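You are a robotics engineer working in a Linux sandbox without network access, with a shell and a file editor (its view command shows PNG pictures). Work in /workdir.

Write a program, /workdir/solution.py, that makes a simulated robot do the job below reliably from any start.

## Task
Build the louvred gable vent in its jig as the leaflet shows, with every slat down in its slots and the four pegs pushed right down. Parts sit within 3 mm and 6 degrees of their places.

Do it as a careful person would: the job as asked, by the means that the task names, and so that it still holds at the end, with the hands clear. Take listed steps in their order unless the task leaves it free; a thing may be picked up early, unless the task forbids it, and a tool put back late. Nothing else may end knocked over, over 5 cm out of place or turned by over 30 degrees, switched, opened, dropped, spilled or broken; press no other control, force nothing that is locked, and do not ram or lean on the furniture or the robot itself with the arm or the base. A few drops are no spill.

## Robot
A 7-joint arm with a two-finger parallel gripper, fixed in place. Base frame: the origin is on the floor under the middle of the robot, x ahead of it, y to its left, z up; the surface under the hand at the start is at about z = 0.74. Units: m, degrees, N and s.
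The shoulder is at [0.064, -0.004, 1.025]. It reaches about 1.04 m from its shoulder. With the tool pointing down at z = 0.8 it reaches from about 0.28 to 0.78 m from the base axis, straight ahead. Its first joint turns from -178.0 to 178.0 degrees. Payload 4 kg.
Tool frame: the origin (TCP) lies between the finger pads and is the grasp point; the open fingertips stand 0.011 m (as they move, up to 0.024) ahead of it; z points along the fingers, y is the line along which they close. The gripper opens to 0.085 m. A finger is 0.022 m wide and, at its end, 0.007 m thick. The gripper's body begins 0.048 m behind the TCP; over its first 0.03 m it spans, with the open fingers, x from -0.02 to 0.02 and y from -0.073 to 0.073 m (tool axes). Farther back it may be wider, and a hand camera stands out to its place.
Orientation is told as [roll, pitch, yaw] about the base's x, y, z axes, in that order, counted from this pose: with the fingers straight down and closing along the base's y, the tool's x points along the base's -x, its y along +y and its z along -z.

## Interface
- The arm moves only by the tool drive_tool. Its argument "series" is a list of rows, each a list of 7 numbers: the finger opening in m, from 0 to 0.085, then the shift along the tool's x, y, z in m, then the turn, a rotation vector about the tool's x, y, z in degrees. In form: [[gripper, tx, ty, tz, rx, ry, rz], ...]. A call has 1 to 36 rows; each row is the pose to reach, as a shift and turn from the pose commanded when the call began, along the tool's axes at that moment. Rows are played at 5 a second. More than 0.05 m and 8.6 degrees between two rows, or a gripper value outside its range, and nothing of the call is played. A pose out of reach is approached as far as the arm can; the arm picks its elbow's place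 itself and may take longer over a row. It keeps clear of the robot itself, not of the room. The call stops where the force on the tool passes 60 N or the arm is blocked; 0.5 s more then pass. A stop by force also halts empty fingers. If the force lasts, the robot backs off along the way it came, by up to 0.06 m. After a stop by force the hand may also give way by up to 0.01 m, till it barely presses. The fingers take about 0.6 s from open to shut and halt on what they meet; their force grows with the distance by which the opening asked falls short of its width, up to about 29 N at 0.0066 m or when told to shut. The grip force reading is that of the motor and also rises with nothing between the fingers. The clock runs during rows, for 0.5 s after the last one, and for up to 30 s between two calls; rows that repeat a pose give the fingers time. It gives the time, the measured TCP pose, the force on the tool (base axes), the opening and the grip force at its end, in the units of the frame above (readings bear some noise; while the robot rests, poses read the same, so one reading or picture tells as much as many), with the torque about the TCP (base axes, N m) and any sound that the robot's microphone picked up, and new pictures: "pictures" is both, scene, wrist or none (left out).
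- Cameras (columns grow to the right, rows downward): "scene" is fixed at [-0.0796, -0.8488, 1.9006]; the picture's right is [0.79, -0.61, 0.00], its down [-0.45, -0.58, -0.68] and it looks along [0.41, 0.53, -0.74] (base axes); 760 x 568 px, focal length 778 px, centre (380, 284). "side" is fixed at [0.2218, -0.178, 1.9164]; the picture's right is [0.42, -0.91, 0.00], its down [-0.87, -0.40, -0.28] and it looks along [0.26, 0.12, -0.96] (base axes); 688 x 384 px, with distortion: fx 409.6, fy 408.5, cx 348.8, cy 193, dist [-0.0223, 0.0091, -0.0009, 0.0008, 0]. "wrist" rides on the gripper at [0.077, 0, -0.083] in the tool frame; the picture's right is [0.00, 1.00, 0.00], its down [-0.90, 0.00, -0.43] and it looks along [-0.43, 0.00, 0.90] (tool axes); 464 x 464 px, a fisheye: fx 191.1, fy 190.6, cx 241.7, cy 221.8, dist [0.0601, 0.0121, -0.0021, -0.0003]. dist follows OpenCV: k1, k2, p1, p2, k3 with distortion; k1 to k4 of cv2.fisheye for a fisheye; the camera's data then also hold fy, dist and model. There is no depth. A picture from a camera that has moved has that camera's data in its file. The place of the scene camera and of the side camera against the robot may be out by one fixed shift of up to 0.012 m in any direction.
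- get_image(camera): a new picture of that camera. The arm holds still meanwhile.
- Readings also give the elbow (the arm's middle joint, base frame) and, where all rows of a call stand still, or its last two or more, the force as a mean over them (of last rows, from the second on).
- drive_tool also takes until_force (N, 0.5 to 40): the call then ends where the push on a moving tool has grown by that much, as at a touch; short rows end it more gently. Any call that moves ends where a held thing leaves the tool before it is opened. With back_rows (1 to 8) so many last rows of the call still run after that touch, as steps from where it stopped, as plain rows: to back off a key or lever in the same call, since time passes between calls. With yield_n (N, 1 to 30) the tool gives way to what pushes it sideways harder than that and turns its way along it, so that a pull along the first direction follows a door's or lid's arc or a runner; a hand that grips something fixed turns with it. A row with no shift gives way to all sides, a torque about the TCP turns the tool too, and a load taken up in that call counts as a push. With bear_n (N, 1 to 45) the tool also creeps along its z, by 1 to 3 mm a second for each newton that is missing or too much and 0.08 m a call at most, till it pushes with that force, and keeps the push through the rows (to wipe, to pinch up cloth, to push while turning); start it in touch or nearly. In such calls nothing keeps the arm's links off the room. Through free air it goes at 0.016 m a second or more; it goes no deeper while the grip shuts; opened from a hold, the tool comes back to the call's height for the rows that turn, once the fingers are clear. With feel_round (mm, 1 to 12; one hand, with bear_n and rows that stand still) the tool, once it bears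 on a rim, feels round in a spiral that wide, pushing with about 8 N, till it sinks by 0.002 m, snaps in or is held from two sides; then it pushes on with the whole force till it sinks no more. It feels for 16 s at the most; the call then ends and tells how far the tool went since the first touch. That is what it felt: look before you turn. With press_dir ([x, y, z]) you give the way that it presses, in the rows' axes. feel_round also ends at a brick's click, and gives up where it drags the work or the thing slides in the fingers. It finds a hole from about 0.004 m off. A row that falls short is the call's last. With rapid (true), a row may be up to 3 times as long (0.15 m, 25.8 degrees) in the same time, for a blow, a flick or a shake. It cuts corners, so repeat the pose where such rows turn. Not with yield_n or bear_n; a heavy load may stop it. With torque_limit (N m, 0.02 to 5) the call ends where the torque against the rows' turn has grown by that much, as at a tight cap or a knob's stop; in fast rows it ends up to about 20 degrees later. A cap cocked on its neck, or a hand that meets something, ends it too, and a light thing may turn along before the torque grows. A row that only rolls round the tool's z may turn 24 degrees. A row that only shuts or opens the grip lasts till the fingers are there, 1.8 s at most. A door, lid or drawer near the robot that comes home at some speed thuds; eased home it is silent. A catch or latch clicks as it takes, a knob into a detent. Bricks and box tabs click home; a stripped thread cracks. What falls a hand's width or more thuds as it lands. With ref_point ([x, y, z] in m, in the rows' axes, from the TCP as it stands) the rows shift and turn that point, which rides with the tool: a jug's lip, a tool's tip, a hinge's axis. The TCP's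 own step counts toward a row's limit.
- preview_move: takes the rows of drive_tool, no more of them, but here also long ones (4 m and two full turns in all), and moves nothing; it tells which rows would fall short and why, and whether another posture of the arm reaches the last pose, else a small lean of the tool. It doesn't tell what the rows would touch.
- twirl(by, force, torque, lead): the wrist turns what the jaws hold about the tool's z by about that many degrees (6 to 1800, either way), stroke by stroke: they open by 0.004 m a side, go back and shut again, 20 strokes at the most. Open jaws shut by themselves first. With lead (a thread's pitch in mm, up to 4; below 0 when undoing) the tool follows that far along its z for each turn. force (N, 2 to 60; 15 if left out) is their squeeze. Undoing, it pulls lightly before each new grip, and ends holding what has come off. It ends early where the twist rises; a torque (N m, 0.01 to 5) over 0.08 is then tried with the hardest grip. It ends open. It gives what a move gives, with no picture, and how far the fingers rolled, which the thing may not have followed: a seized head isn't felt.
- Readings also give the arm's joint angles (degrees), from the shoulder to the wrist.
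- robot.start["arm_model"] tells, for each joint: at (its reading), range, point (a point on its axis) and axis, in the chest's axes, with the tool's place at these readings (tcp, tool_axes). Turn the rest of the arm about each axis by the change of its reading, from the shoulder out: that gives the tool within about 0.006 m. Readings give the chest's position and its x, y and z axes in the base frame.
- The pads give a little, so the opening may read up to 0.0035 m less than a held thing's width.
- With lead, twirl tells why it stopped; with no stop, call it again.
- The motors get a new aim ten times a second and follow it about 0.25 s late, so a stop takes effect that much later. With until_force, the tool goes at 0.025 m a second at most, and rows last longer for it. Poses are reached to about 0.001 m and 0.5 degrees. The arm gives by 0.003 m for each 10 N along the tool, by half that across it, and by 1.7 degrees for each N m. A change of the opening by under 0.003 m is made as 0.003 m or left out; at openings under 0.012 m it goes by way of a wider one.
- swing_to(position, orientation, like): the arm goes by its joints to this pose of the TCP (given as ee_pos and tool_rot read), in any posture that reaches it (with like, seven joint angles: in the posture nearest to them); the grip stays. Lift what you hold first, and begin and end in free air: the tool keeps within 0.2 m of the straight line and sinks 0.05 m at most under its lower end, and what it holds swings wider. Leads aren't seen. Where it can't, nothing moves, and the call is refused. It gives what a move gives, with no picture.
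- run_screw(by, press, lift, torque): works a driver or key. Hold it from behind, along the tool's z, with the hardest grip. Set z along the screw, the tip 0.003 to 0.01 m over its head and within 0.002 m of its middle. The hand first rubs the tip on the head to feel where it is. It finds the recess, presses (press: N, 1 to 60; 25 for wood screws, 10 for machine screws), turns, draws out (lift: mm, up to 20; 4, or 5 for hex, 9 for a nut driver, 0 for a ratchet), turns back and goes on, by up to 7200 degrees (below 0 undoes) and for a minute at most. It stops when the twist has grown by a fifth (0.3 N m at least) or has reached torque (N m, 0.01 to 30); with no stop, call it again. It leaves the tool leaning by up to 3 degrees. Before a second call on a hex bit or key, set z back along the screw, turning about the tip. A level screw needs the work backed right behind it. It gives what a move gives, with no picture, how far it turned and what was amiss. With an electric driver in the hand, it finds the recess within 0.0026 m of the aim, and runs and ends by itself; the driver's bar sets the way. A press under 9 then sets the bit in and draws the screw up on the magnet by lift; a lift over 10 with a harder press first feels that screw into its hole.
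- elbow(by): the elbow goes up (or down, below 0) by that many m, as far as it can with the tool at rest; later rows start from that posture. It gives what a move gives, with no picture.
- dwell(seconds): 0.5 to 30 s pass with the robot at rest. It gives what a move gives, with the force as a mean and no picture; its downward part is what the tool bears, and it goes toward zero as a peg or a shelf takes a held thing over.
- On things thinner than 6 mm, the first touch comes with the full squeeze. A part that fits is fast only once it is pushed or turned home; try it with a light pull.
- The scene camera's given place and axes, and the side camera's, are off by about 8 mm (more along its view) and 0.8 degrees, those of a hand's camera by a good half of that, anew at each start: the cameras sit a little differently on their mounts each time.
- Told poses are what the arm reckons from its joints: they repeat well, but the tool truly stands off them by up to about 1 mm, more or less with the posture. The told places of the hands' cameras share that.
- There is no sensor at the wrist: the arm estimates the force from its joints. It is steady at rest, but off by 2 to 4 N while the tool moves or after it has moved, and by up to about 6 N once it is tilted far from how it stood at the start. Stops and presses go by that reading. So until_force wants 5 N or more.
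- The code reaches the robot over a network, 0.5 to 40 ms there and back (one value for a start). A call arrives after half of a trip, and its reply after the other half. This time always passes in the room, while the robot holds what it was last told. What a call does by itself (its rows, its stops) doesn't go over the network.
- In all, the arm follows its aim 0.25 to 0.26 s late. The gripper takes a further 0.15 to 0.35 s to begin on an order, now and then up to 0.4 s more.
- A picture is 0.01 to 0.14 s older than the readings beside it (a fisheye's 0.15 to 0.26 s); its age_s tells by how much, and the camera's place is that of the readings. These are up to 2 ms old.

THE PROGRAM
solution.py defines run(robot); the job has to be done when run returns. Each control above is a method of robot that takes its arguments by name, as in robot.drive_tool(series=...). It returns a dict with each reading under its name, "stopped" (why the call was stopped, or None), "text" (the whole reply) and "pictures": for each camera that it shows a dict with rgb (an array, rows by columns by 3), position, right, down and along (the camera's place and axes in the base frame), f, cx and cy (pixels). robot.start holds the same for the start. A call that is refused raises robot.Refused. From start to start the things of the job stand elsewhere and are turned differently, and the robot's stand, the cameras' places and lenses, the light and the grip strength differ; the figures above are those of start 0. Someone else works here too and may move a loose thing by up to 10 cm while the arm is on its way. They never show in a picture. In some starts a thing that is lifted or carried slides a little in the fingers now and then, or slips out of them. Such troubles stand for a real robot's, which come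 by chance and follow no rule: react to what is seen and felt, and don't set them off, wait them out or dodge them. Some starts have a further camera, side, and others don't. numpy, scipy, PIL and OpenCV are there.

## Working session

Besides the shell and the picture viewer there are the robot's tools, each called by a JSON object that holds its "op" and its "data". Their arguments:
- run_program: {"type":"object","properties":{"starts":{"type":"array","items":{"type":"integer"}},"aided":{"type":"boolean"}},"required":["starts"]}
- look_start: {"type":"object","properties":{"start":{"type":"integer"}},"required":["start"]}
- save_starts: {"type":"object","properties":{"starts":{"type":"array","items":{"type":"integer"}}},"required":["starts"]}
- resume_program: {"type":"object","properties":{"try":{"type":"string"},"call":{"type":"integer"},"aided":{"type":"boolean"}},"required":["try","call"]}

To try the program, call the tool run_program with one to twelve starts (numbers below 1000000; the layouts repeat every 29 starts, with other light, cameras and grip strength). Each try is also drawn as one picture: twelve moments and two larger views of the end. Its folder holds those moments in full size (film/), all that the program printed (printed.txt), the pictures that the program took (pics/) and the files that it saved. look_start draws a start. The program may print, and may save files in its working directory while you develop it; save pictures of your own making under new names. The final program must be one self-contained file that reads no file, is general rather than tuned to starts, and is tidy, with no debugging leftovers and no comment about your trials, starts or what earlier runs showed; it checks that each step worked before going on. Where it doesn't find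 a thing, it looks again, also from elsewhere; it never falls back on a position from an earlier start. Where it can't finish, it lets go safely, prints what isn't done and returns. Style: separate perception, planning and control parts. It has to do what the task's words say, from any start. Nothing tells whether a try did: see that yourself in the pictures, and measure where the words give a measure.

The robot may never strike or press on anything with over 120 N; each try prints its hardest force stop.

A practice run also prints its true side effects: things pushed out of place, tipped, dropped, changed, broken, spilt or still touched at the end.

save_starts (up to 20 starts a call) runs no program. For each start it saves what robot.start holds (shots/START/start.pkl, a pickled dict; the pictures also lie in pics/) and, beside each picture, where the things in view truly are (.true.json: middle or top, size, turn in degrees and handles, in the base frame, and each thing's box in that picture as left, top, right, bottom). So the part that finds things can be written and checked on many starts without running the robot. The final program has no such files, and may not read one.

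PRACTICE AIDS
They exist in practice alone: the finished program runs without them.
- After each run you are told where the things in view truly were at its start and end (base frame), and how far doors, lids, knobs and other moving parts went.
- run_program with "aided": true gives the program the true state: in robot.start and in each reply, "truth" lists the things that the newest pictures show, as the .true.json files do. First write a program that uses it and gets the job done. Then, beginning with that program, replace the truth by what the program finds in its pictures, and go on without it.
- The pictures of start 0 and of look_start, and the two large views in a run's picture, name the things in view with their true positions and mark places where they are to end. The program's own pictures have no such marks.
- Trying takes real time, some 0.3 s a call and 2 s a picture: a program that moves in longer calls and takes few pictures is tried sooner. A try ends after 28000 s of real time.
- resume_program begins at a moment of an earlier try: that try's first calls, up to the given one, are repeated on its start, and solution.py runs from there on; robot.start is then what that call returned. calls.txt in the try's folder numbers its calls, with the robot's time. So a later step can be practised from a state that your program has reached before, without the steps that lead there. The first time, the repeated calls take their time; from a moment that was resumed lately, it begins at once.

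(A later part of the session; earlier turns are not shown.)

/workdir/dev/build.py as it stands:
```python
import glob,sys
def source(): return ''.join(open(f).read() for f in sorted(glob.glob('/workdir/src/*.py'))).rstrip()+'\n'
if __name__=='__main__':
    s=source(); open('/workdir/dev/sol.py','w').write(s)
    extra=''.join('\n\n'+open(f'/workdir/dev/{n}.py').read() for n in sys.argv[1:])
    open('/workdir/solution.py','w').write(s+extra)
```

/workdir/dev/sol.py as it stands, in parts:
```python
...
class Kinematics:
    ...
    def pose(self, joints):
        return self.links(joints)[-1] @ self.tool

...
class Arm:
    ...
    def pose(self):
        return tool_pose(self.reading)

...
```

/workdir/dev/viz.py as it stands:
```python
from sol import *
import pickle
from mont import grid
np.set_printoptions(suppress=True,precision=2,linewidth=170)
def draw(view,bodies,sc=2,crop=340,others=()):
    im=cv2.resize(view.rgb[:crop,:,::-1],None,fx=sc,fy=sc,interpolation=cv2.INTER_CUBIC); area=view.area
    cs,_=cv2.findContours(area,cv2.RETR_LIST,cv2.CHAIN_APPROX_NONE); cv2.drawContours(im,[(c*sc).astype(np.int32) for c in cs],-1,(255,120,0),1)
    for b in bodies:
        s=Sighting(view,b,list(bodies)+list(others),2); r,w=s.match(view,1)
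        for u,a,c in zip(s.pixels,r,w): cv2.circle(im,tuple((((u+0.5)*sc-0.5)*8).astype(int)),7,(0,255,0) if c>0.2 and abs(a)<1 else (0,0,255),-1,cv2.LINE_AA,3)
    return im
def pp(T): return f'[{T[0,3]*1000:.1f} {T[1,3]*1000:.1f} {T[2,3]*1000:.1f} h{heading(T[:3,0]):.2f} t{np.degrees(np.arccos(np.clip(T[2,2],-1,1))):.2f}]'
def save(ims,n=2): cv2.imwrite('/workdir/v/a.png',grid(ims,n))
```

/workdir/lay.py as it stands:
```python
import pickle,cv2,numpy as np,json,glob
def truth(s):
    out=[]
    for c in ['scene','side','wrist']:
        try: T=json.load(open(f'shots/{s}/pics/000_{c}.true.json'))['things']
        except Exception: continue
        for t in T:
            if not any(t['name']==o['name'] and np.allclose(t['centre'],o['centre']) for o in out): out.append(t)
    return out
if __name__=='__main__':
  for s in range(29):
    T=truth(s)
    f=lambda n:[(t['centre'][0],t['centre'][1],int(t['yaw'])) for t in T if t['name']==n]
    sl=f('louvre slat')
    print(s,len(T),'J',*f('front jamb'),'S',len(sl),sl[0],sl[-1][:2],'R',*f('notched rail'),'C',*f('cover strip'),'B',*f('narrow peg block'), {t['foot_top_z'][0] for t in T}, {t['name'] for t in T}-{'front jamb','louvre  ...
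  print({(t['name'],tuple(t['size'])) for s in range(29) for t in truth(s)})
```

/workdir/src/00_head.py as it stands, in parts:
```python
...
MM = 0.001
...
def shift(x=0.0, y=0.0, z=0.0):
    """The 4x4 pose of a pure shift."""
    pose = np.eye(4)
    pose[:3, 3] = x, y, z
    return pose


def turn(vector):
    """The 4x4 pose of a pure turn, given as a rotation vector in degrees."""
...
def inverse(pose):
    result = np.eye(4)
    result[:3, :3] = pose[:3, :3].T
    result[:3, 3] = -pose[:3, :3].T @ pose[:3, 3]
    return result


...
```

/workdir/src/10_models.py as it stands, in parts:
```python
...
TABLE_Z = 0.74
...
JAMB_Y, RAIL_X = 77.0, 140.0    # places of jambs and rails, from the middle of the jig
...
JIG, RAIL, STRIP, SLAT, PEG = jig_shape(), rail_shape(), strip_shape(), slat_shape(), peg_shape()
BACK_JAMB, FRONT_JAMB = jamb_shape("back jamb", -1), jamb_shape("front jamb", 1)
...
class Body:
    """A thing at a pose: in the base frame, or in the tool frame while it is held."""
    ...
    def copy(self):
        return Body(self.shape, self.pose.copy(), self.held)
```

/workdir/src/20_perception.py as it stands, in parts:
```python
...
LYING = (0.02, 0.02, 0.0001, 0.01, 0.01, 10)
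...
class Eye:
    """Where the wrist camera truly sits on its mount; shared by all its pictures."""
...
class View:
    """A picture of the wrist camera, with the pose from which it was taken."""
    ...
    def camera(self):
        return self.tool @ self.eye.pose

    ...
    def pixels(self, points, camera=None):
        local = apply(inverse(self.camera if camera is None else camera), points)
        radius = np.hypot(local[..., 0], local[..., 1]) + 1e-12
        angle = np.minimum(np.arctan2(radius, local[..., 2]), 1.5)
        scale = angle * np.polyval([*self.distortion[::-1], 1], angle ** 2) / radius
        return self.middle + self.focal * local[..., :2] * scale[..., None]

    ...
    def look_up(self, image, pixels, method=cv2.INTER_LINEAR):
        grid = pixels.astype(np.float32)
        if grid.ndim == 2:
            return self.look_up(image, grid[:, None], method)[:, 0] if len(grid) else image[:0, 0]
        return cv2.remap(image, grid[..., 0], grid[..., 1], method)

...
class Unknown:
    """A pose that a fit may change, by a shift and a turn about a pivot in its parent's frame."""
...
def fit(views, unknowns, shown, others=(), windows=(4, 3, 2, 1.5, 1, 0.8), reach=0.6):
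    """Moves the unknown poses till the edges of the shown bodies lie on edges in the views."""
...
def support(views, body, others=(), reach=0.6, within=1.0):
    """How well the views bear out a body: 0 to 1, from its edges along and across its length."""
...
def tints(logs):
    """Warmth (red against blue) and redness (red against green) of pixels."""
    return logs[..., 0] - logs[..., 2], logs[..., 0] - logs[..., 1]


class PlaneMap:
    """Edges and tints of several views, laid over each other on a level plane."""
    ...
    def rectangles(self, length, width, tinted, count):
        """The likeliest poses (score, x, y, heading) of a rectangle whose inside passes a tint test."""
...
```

```bash
cd /workdir/dev; cat mont.py; cat > t11.py <<'E'
from viz import *
import sys
J,log=pickle.load(open(f'../runs/006_start{sys.argv[1]}/log.pkl','rb'))
save([l['pic']['rgb'][:,:,::-1] for l in log[:12]],4)
print(pp(J)); 
for t in log[0]['truth'][:3]: print(t)
E
python3 t11.py 19; cd ..; python3 lay.py
```

```text
import pickle,cv2,numpy as np,sys
def grid(ims,n):
    ims=list(ims)
    while len(ims)%n: ims.append(ims[0]*0)
    return np.vstack([np.hstack(ims[i:i+n]) for i in range(0,len(ims),n)])
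if __name__=='__main__':
    L=pickle.load(open(sys.argv[1],'rb')); sc=float(sys.argv[2]); n=int(sys.argv[3]); idx=[int(a) for a in sys.argv[4:]]
    ims=[]
    for i in idx:
        im=cv2.resize(L[i]['pic']['rgb'][:330,:,::-1],None,fx=sc,fy=sc,interpolation=cv2.INTER_CUBIC); cv2.putText(im,str(i),(5,25),0,0.8,(0,255,255),2); ims.append(im)
    cv2.imwrite('/workdir/v/a.png',grid(ims,n))
[576.6 321.6 740.0 h-45.00 t0.00]
{'name': 'front jamb', 'centre': [0.482, 0.201, 0.765], 'size': [0.328, 0.024, 0.05], 'yaw': -50.0, 'tilt': 0, 'foot_top_z': [0.74, 0.79]}
{'name': 'louvre slat', 'centre': [0.248, 0.626, 0.776], 'size': [0.008, 0.144, 0.056], 'yaw': -30.0, 'tilt': 0, 'foot_top_z': [0.748, 0.804]}
{'name': 'louvre slat', 'centre': [0.279, 0.608, 0.776], 'size': [0.008, 0.144, 0.056], 'yaw': -30.0, 'tilt': 0, 'foot_top_z': [0.748, 0.804]}
0 16 J (0.36, -0.07, -104) S 6 (0.692, 0.416, -100) (0.66, 0.239) R (0.507, -0.278, 179) (0.49, -0.325, 0) C (0.595, -0.378, -178) (0.543, -0.486, 0) B (0.419, 0.328, -93) {0.74, 0.748} 
1 15 J (0.397, 0.283, 148) S 6 (0.245, 0.626, -28) (0.404, 0.541) R (0.659, 0.194, 45) (0.715, 0.168, -133) C (0.754, 0.088, 52) (0.822, -0.015, 35) B {0.74, 0.748} 
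2 16 J (0.224, 0.293, -42) S 6 (0.102, 0.684, -20) (0.27, 0.622) R (0.638, 0.226, 71) (0.444, 0.2, -50) C (0.671, 0.064, 53) (0.815, 0.037, 41) B (0.077, 0.524, -64) {0.74, 0.748} 
3 16 J (0.345, -0.172, 85) S 6 (0.505, 0.31, -88) (0.511, 0.13) R (0.518, -0.375, -3) (0.51, -0.429, -1) C (0.545, -0.519, -174) (0.496, -0.627, -175) B {0.74, 0.748} {'slat block'}
4 16 J (0.413, 0.183, -45) S 6 (0.168, 0.639, -50) (0.283, 0.501) R (0.635, 0.151, 43) (0.781, 0.199, 47) C (0.802, 0.106, 49) (0.831, -0.028, 42) B {0.74, 0.748, 0.752} {'back jamb'}
5 16 J (0.355, 0.232, 133) S 6 (0.176, 0.62, -49) (0.293, 0.484) R (0.603, 0.118, 56) (0.724, 0.142, -130) C (0.75, 0.056, 39) (0.859, 0.06, -134) B (0.128, 0.436, -64) {0.74, 0.748} 
6 16 J (0.349, -0.077, 103) S 6 (0.593, 0.314, -61) (0.681, 0.157) R (0.523, -0.352, -16) (0.485, -0.435, -4) C (0.501, -0.503, 3) (0.491, -0.634, 19) B {0.74, 0.748, 0.752} {'back jamb'}
7 16 J (0.328, 0.329, -61) S 6 (0.17, 0.786, -56) (0.271, 0.638) R (0.736, 0.022, 48) (0.59, 0.213, -119) C (0.687, 0.161, 37) (0.73, 0.097, 46) B {0.74, 0.748, 0.752} {'back jamb'}
8 16 J (0.319, -0.043, -88) S 6 (0.582, 0.345, -84) (0.6, 0.165) R (0.515, -0.342, -9) (0.731, -0.404, -149) C (0.467, -0.67, 178) (0.484, -0.527, 177) B {0.74, 0.748, 0.752} {'back jamb'}
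9 15 J (0.328, 0.22, -51) S 6 (0.142, 0.662, -10) (0.319, 0.632) R (0.558, 0.202, 47) (0.599, 0.136, -131) C (0.785, 0.006, -167) (0.656, 0.084, 44) B {0.74, 0.748} 
10 16 J (0.399, 0.294, -38) S 6 (0.24, 0.71, -43) (0.371, 0.586) R (0.713, 0.249, 43) (0.68, 0.127, 44) C (0.782, 0.127, 49) (0.834, 0.012, -142) B {0.74, 0.748, 0.752} {'back jamb'}
11 16 J (0.355, -0.047, -71) S 6 (0.517, 0.381, -85) (0.534, 0.202) R (0.468, -0.295, 161) (0.479, -0.407, 12) C (0.526, -0.613, -13) (0.498, -0.504, 2) B {0.74, 0.748, 0.752} {'back jamb'}
12 16 J (0.381, 0.17, -36) S 6 (0.231, 0.626, -49) (0.349, 0.49) R (0.699, 0.179, 37) (0.688, 0.088, 45) C (0.793, -0.068, -148) (0.756, 0.064, 50) B {0.74, 0.748, 0.752} {'back jamb'}
13 16 J (0.378, -0.052, -99) S 6 (0.677, 0.424, -118) (0.593, 0.265) R (0.547, -0.25, -15) (0.502, -0.327, 6) C (0.459, -0.398, -1) (0.482, -0.501, 1) B (0.402, 0.27, -116) {0.74, 0.748} 
14 16 J (0.448, 0.2, -44) S 6 (0.174, 0.764, -66) (0.248, 0.6) R (0.557, 0.27, 17) (0.685, 0.214, 54) C (0.847, 0.2, -134) (0.695, 0.125, 45) B (0.145, 0.517, -64) {0.74, 0.748} 
15 16 J (0.321, -0.27, -83) S 6 (0.508, 0.233, -66) (0.582, 0.069) R (0.524, -0.406, 169) (0.604, -0.486, -9) C (0.508, -0.711, -9) (0.448, -0.567, -2) B {0.74, 0.748} {'slat block'}
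16 16 J (0.326, -0.026, 94) S 6 (0.618, 0.452, -94) (0.607, 0.272) R (0.506, -0.222, 8) (0.476, -0.29, 1) C (0.532, -0.352, 0) (0.469, -0.458, 178) B (0.418, 0.324, -89) {0.74, 0.748} 
17 16 J (0.427, 0.273, -38) S 6 (0.251, 0.696, -46) (0.376, 0.567) R (0.679, 0.241, 50) (0.712, 0.184, 42) C (0.734, 0.13, 45) (0.853, 0.055, 42) B (0.193, 0.501, -37) {0.74, 0.748} 
18 16 J (0.385, 0.209, -52) S 6 (0.212, 0.697, -46) (0.336, 0.567) R (0.617, 0.116, 33) (0.696, 0.079, 43) C (0.77, 0.06, 39) (0.829, -0.063, -140) B {0.74, 0.748, 0.752} {'back jamb'}
19 15 J (0.482, 0.201, -50) S 6 (0.248, 0.626, -30) (0.404, 0.537) R (0.771, 0.199, 62) (0.74, 0.05, 46) C (0.814, 0.041, 43) (0.92, -0.038, -113) B {0.74, 0.748} 
20 16 J (0.356, 0.174, 133) S 6 (0.149, 0.61, -11) (0.325, 0.576) R (0.685, 0.216, 41) (0.744, 0.129, 41) C (0.719, 0.03, 45) (0.885, 0.035, 45) B (0.179, 0.373, -47) {0.74, 0.748} 
21 16 J (0.327, 0.239, -32) S 6 (0.164, 0.617, -19) (0.334, 0.558) R (0.602, 0.093, 40) (0.679, 0.064, 44) C (0.759, 0.052, 44) (0.826, -0.027, 33) B (0.172, 0.441, -45) {0.74, 0.748} 
22 16 J (0.369, -0.039, 95) S 6 (0.686, 0.421, -94) (0.673, 0.241) R (0.401, -0.252, -11) (0.476, -0.337, -4) C (0.506, -0.392, 0) (0.596, -0.551, -4) B (0.506, 0.29, -129) {0.74, 0.748} 
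23 16 J (0.225, 0.372, 133) S 6 (0.283, 0.658, -67) (0.352, 0.492) R (0.485, 0.175, -56) (0.733, 0.193, 23) C (0.762, 0.079, 44) (0.823, -0.005, -141) B (0.224, 0.462, -52) {0.74, 0.748} 
24 16 J (0.319, 0.261, -66) S 6 (0.185, 0.661, -23) (0.351, 0.59) R (0.612, 0.151, 25) (0.79, -0.065, 40) C (0.718, 0.101, 44) (0.792, 0.055, 43) B {0.74, 0.748, 0.752} {'back jamb'}
25 16 J (0.307, -0.033, 93) S 6 (0.607, 0.359, -68) (0.674, 0.192) R (0.382, -0.224, -78) (0.491, -0.377, 177) C (0.533, -0.439, -1) (0.522, -0.553, 179) B (0.446, 0.264, -82) {0.74, 0.748} 
26 16 J (0.361, 0.258, -44) S 6 (0.26, 0.684, -54) (0.366, 0.538) R (0.675, 0.166, 38) (0.722, 0.127, 45) C (0.787, 0.094, 45) (0.844, -0.021, 71) B (0.218, 0.492, -55) {0.74, 0.748} 
27 16 J (0.341, -0.159, -84) S 6 (0.499, 0.333, -57) (0.597, 0.182) R (0.634, -0.34, 18) (0.416, -0.261, 95) C (0.476, -0.421, 0) (0.491, -0.585, -43) B (0.406, 0.124, -95) {0.74, 0.748} 
28 15 J (0.398, 0.21, -33) S 6 (0.251, 0.632, -46) (0.375, 0.501) R (0.56, 0.092, 45) (0.675, 0.11, 61) C (0.699, 0.01, 41) (0.85, -0.012, 31) B {0.74, 0.748} 
{('narrow peg block', (0.148, 0.04, 0.032)), ('front jamb', (0.328, 0.024, 0.05)), ('notched rail', (0.202, 0.024, 0.05)), ('tall peg', (0.012, 0.012, 0.085)), ('cover strip', (0.316, 0.032, 0.015)), ('slat block', (0.214, 0.09, 0.026)), ('louvre slat', (0.008, 0.144, 0.056)), ('back jamb', (0.328, 0.024, 0.05))}
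```

View /workdir/v/a.png

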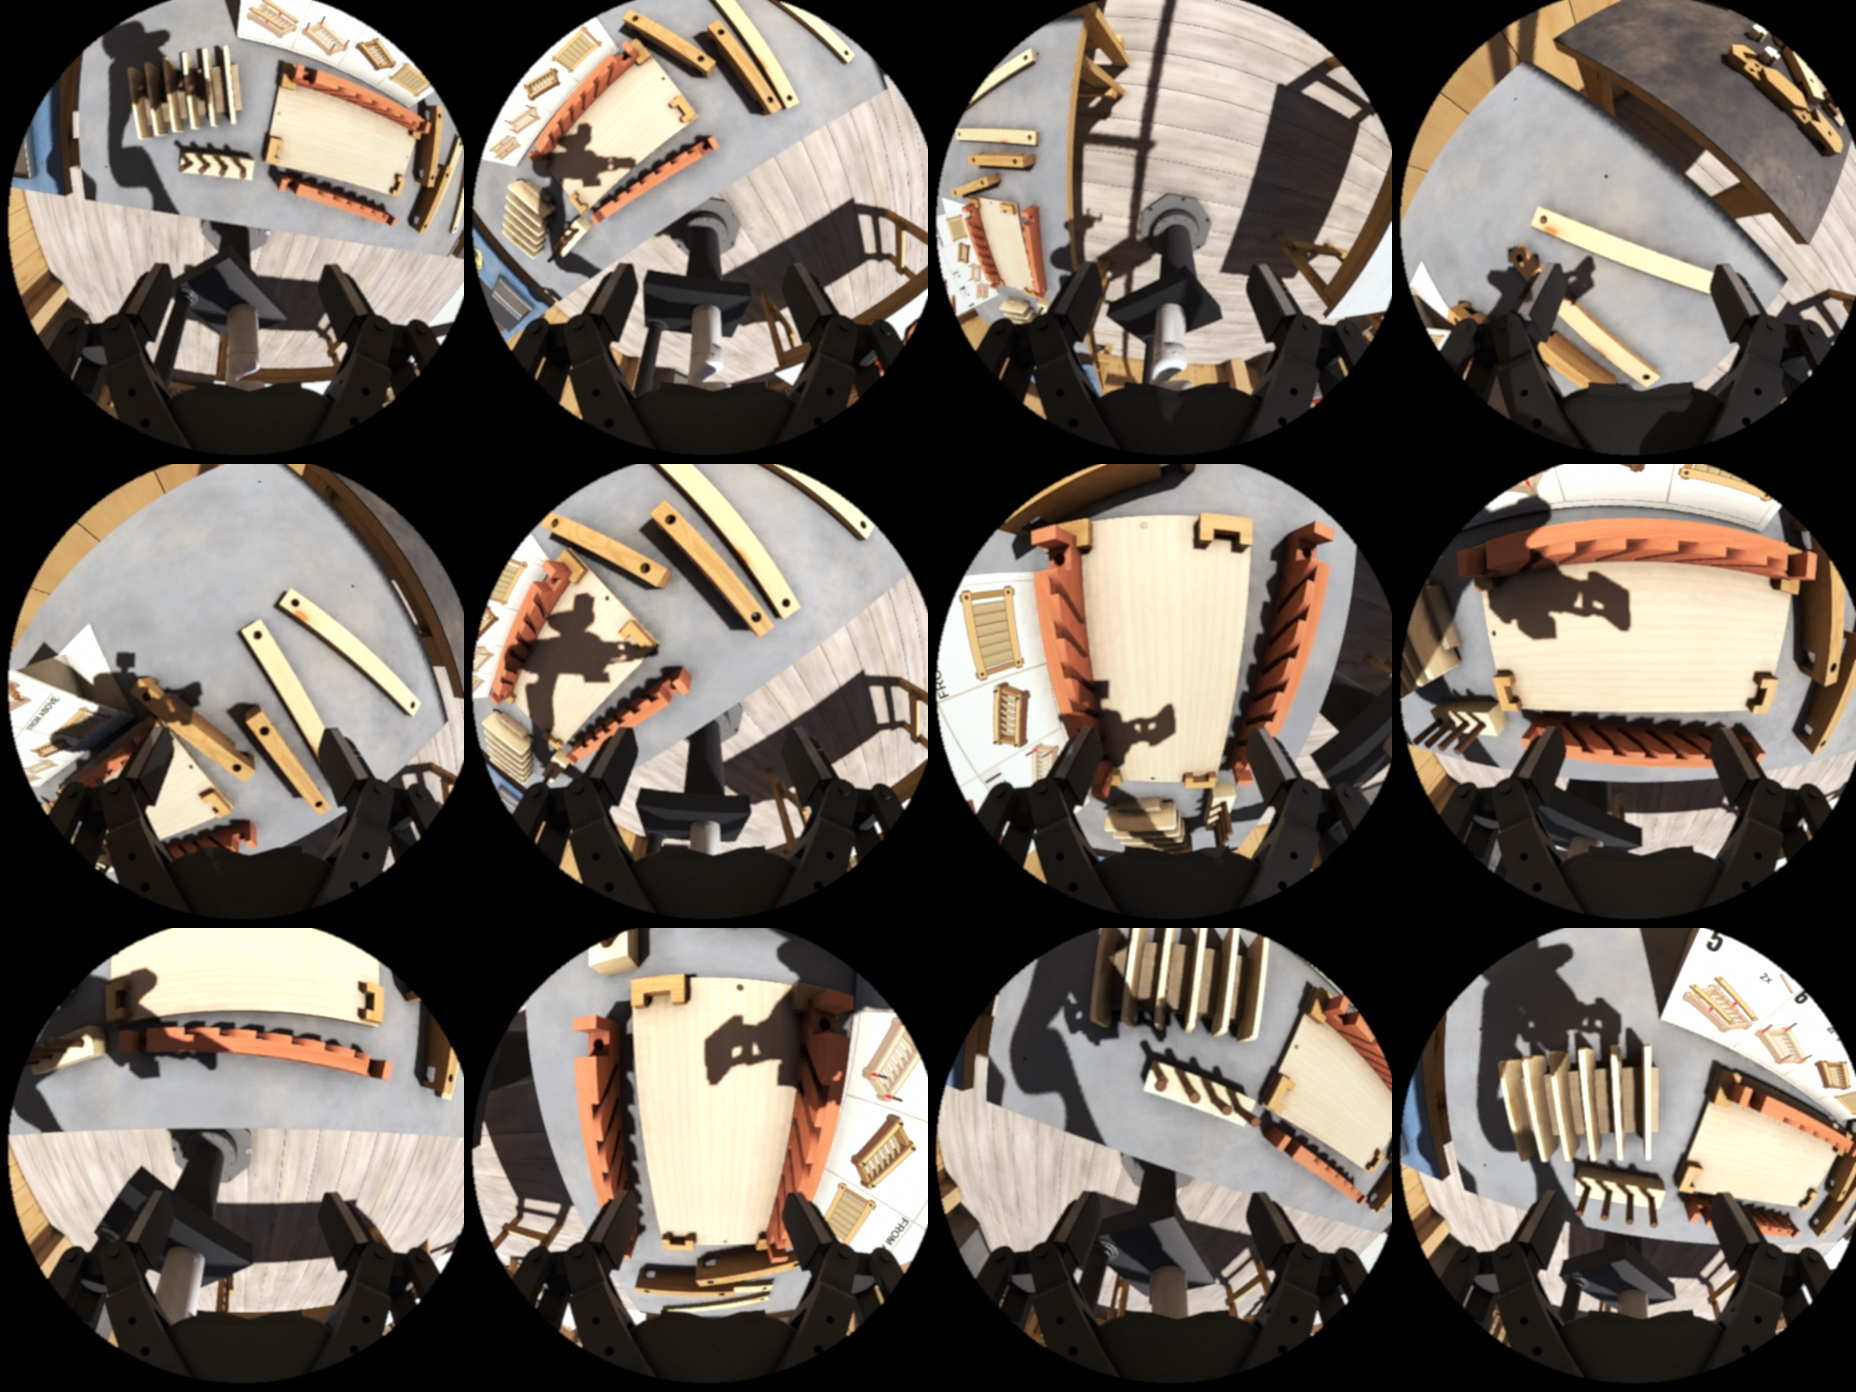

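```bash
cd /workdir/dev; cat > t12.py <<'E'
from viz import *
import sys
sys.path.insert(0,'..')
rows={}
for s in range(29):
    st=pickle.load(open(f'../shots/{s}/start.pkl','rb'))
    v=View(st['pictures']['wrist'],0.085,Eye())
    import json
    T=json.load(open(f'../shots/{s}/pics/000_wrist.true.json'))['things']
    out={}
    for t in T:
        c=np.array(t['centre']); top=c.copy(); top[2]=t['foot_top_z'][1]
        if 'block' in t['name'] or t['name']=='louvre slat': continue
        px=v.pixels(top[None])
        if v.look_up(v.area,px,cv2.INTER_NEAREST)[0]>0 and np.linalg.norm(top-v.camera[:3,3])<0.5:
            l=v.look_up(v.logs,px)[0]; out.setdefault(t['name'][-5:],[]).append('%.2f/%.2f/%d'%(*tints(l),np.exp(l[1])))
    xs,ys=np.meshgrid(np.arange(.3,.7,.01),np.arange(0,.6,.01)); P=np.stack([xs,ys,xs*0+.74],-1); px=v.pixels(P); ok=v.look_up(v.area,px,cv2.INTER_NEAREST)>0
    l=v.look_up(v.logs,px)[ok]; w,r=tints(l); k=w<np.percentile(w,30)
    print(s,'tab %.2f/%.2f/%d'%(np.median(w[k]),np.median(r[k]),np.exp(np.median(l[k,1]))),{k:v[:2] for k,v in out.items()})
E
python3 t12.py
```

```text
0 tab -0.17/-0.08/89 {' jamb': ['0.75/0.46/124'], 'l peg': ['0.07/0.10/41', '0.13/0.12/40']}
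1 tab 0.17/0.08/165 {' jamb': ['0.97/0.54/148'], 'l peg': ['0.63/0.36/90', '0.65/0.35/34']}
2 tab 0.01/0.01/202 {' jamb': ['0.66/0.37/178'], 'l peg': ['0.50/0.30/98', '0.32/0.22/43']}
3 tab -0.05/-0.02/142 {'l peg': ['0.31/0.11/102', '0.37/0.13/86']}
4 tab 0.12/0.05/167 {' jamb': ['0.92/0.51/141', '0.98/0.57/113'], ' rail': ['0.76/0.25/185'], 'strip': ['0.46/0.14/228', '0.37/0.10/238']}
5 tab 0.01/-0.00/186 {'l peg': ['-0.11/-0.02/58', '0.32/0.16/78']}
6 tab 0.10/0.05/181 {' jamb': ['0.88/0.50/156', '0.94/0.56/132'], ' rail': ['0.79/0.27/193', '0.83/0.30/179'], 'l peg': ['0.55/0.31/102', '0.52/0.31/90']}
7 tab 0.02/-0.02/134 {' jamb': ['0.78/0.48/109', '0.85/0.51/116'], ' rail': ['0.79/0.28/136'], 'strip': ['0.53/0.17/195']}
8 tab -0.00/-0.04/135 {' jamb': ['0.86/0.50/89', '0.88/0.50/121'], ' rail': ['0.74/0.22/159'], 'l peg': ['0.52/0.25/58', '0.53/0.27/73']}
9 tab 0.05/0.00/133 {' jamb': ['0.80/0.47/123'], ' rail': ['0.73/0.24/154', '0.79/0.26/143'], 'strip': ['0.42/0.13/208']}
10 tab -0.07/-0.03/159 {' jamb': ['0.74/0.46/126'], 'l peg': ['0.33/0.21/51', '0.38/0.23/87']}
11 tab 0.14/0.06/160 {' jamb': ['0.95/0.56/132', '1.00/0.61/114'], ' rail': ['0.80/0.29/172', '0.89/0.33/154'], 'l peg': ['0.66/0.34/30', '0.59/0.33/55']}
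12 tab -0.07/-0.04/169 {' jamb': ['0.74/0.43/146', '0.76/0.45/141'], ' rail': ['0.59/0.19/180'], 'l peg': ['0.13/0.10/40', '0.24/0.17/34']}
13 tab 0.20/0.09/143 {'l peg': ['0.25/0.13/126', '0.39/0.17/139']}
14 tab -0.00/-0.01/132 {' rail': ['0.68/0.22/139'], 'l peg': ['0.00/0.01/71', '0.38/0.22/27']}
15 tab 0.16/0.06/100 {'l peg': ['0.79/0.41/82', '0.78/0.36/94']}
16 tab -0.06/-0.03/165 {' jamb': ['0.55/0.38/96'], 'l peg': ['-0.06/-0.03/166', '0.31/0.15/50']}
17 tab 0.06/-0.01/157 {'l peg': ['0.50/0.19/36', '0.49/0.24/86']}
18 tab 0.12/0.05/162 {' jamb': ['1.12/0.67/63', '0.92/0.53/142'], ' rail': ['0.74/0.25/179'], 'l peg': ['0.49/0.30/33']}
19 tab 0.00/0.01/192 {' jamb': ['0.78/0.44/166']}
20 tab -0.01/0.01/150 {' jamb': ['0.76/0.48/133'], 'l peg': ['0.60/0.38/26', '0.59/0.35/90']}
21 tab 0.07/0.03/174 {' jamb': ['0.77/0.43/121'], 'l peg': ['0.50/0.29/51', '0.60/0.31/66']}
22 tab -0.00/-0.02/218 {' jamb': ['0.47/0.20/213'], 'l peg': ['0.56/0.30/121', '0.64/0.32/40']}
23 tab 0.23/0.09/159 {' jamb': ['0.91/0.53/138'], 'l peg': ['0.67/0.36/86', '0.61/0.34/93']}
24 tab 0.08/0.04/150 {' jamb': ['0.85/0.52/126', '0.88/0.54/126'], ' rail': ['0.71/0.27/152']}
25 tab -0.01/-0.03/150 {' jamb': ['0.81/0.46/134'], 'l peg': ['0.33/0.19/90', '0.44/0.19/77']}
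26 tab 0.02/0.00/159 {'l peg': ['0.10/0.07/124', '0.13/0.07/126']}
27 tab 0.08/0.03/201 {' jamb': ['0.87/0.47/165'], 'l peg': ['0.37/0.20/130', '0.37/0.11/133']}
28 tab 0.17/0.10/134 {' jamb': ['0.97/0.60/115'], ' rail': ['0.82/0.31/154']}
```

```bash
cd /workdir/dev; python3 build.py; cat > t13.py <<'E'
from viz import *
import sys,time
def lying(x,y,angle,height): return shift(x,y,TABLE_Z+height)@turn(angle*Z)
BACK_SEAT=shift(0,JAMB_Y*MM,37*MM)
def merged(name,parts):
    pass
for s in (3,19,7):
    J,log=pickle.load(open(f'../runs/006_start{s}/log.pkl','rb'))
    eye=Eye(); V=[View(l['pic'],l['opening'],eye) for l in log]
    t=time.time()
    pm=PlaneMap(V[:3],TABLE_Z+0.062,(0.45,0.05),0.65,0.004)
    c=pm.rectangles(0.328,0.024,lambda w,r:r>0.3,5)
    print(s,pp(J@BACK_SEAT),time.time()-t)
    for sc,x,y,a in c:
        for f in (0,180):
            t=time.time()
            bj=Body(BACK_JAMB,lying(x,y,a+f,0.037)); 
            fit(V[:3],[Unknown(bj,LYING)],[bj],windows=(4,3,2,1.5),reach=0.8)
            jig=Body(JIG,bj.pose@inverse(BACK_SEAT))
            fit(V[:3],[Unknown(jig,(0.01,0.01,0.005,0.01,0.01,3))],[jig],[bj],windows=(5,4,3,2,1.5),reach=0.8)
            print('  %.2f'%sc,pp(bj.pose),'%.2f %.2f'%(support(V[:3],bj,[jig],0.8,2),support(V[:3],jig,[bj],0.8,2)),round(time.time()-t,1))
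E
python3 t13.py
```

```text
3 [612.0 -130.0 777.0 h-90.00 t0.00] 0.3475053310394287
  0.35 [606.7 -136.4 777.0 h89.22 t0.00] 0.76 0.66 0.2
  0.35 [607.2 -136.0 777.0 h-90.70 t0.00] 0.77 0.91 0.2
  0.35 [610.0 -98.1 777.0 h91.71 t0.00] 0.71 0.63 0.2
  0.35 [610.5 -98.1 777.0 h-88.53 t0.00] 0.72 0.71 0.2
  0.33 [370.7 -163.7 777.0 h85.82 t0.00] 0.62 0.62 0.1
  0.33 [368.4 -164.6 777.0 h-94.77 t0.00] 0.69 0.58 0.1
  0.28 [373.4 -130.2 777.0 h77.99 t0.00] 0.59 0.60 0.1
  0.28 [374.8 -130.7 777.0 h-102.07 t0.00] 0.62 0.62 0.1
  0.14 [375.2 -84.2 777.0 h88.86 t0.00] 0.58 0.68 0.1
  0.14 [372.6 -84.4 777.0 h-92.43 t0.00] 0.63 0.54 0.1
19 [631.0 376.0 777.0 h-45.00 t0.00] 0.26773524284362793
  0.35 [489.8 199.4 776.9 h129.50 t0.00] 0.94 0.53 0.2
  0.35 [490.1 199.6 776.9 h-50.54 t0.00] 0.85 0.48 0.2
  0.31 [647.0 364.0 777.0 h130.25 t0.00] 0.67 0.63 0.1
  0.31 [647.3 363.8 777.0 h-49.62 t0.00] 0.69 0.84 0.2
  0.30 [669.2 351.0 777.0 h133.15 t0.00] 0.67 0.70 0.1
  0.30 [669.1 352.4 777.0 h-46.56 t0.00] 0.73 0.63 0.2
  0.25 [615.9 399.8 777.0 h132.34 t0.00] 0.69 0.69 0.1
  0.25 [616.1 399.8 777.0 h-47.44 t0.00] 0.68 0.57 0.2
  0.16 [451.4 248.0 777.0 h128.36 t0.00] 0.66 0.54 0.2
  0.16 [450.6 249.1 777.0 h-51.61 t0.00] 0.59 0.52 0.1
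7 [525.0 482.0 777.0 h-45.00 t0.00] 0.3288094997406006
  0.34 [511.4 492.2 777.0 h135.11 t0.00] 0.82 0.79 0.1
  0.34 [511.6 492.1 777.0 h-44.91 t0.00] 0.87 0.88 0.2
  0.33 [321.8 353.2 777.0 h118.92 t0.00] 0.68 0.71 0.2
  0.33 [322.6 353.6 777.0 h-61.21 t0.00] 0.75 0.65 0.2
  0.27 [538.0 451.2 777.0 h130.08 t0.00] 0.72 0.74 0.2
  0.27 [538.5 451.8 777.0 h-49.96 t0.00] 0.77 0.74 0.2
  0.24 [348.6 301.1 777.0 h121.49 t0.00] 0.71 0.63 0.2
  0.24 [349.5 301.2 777.0 h-58.34 t0.00] 0.67 0.55 0.2
  0.11 [462.3 522.4 777.0 h141.93 t0.00] 0.65 0.67 0.1
  0.11 [462.2 522.0 777.0 h-37.99 t0.00] 0.68 0.63 0.2
```

```bash
cd /workdir/dev; cat > t14.py <<'E'
from viz import *
ims=[]
for s,ks in ((3,(4,11)),(19,(4,11)),(7,(5,10))):
    J,log=pickle.load(open(f'../runs/006_start{s}/log.pkl','rb'))
    eye=Eye()
    for k in ks:
        v=View(log[k]['pic'],0.085,eye); w,r=tints(v.logs)
        ims+=[v.rgb[:330,:,::-1],cv2.applyColorMap(np.clip((w[:330]+0.2)*255,0,255).astype(np.uint8),cv2.COLORMAP_JET)]
save(ims,4)
E
python3 t14.py
```

```text
(no output)
```

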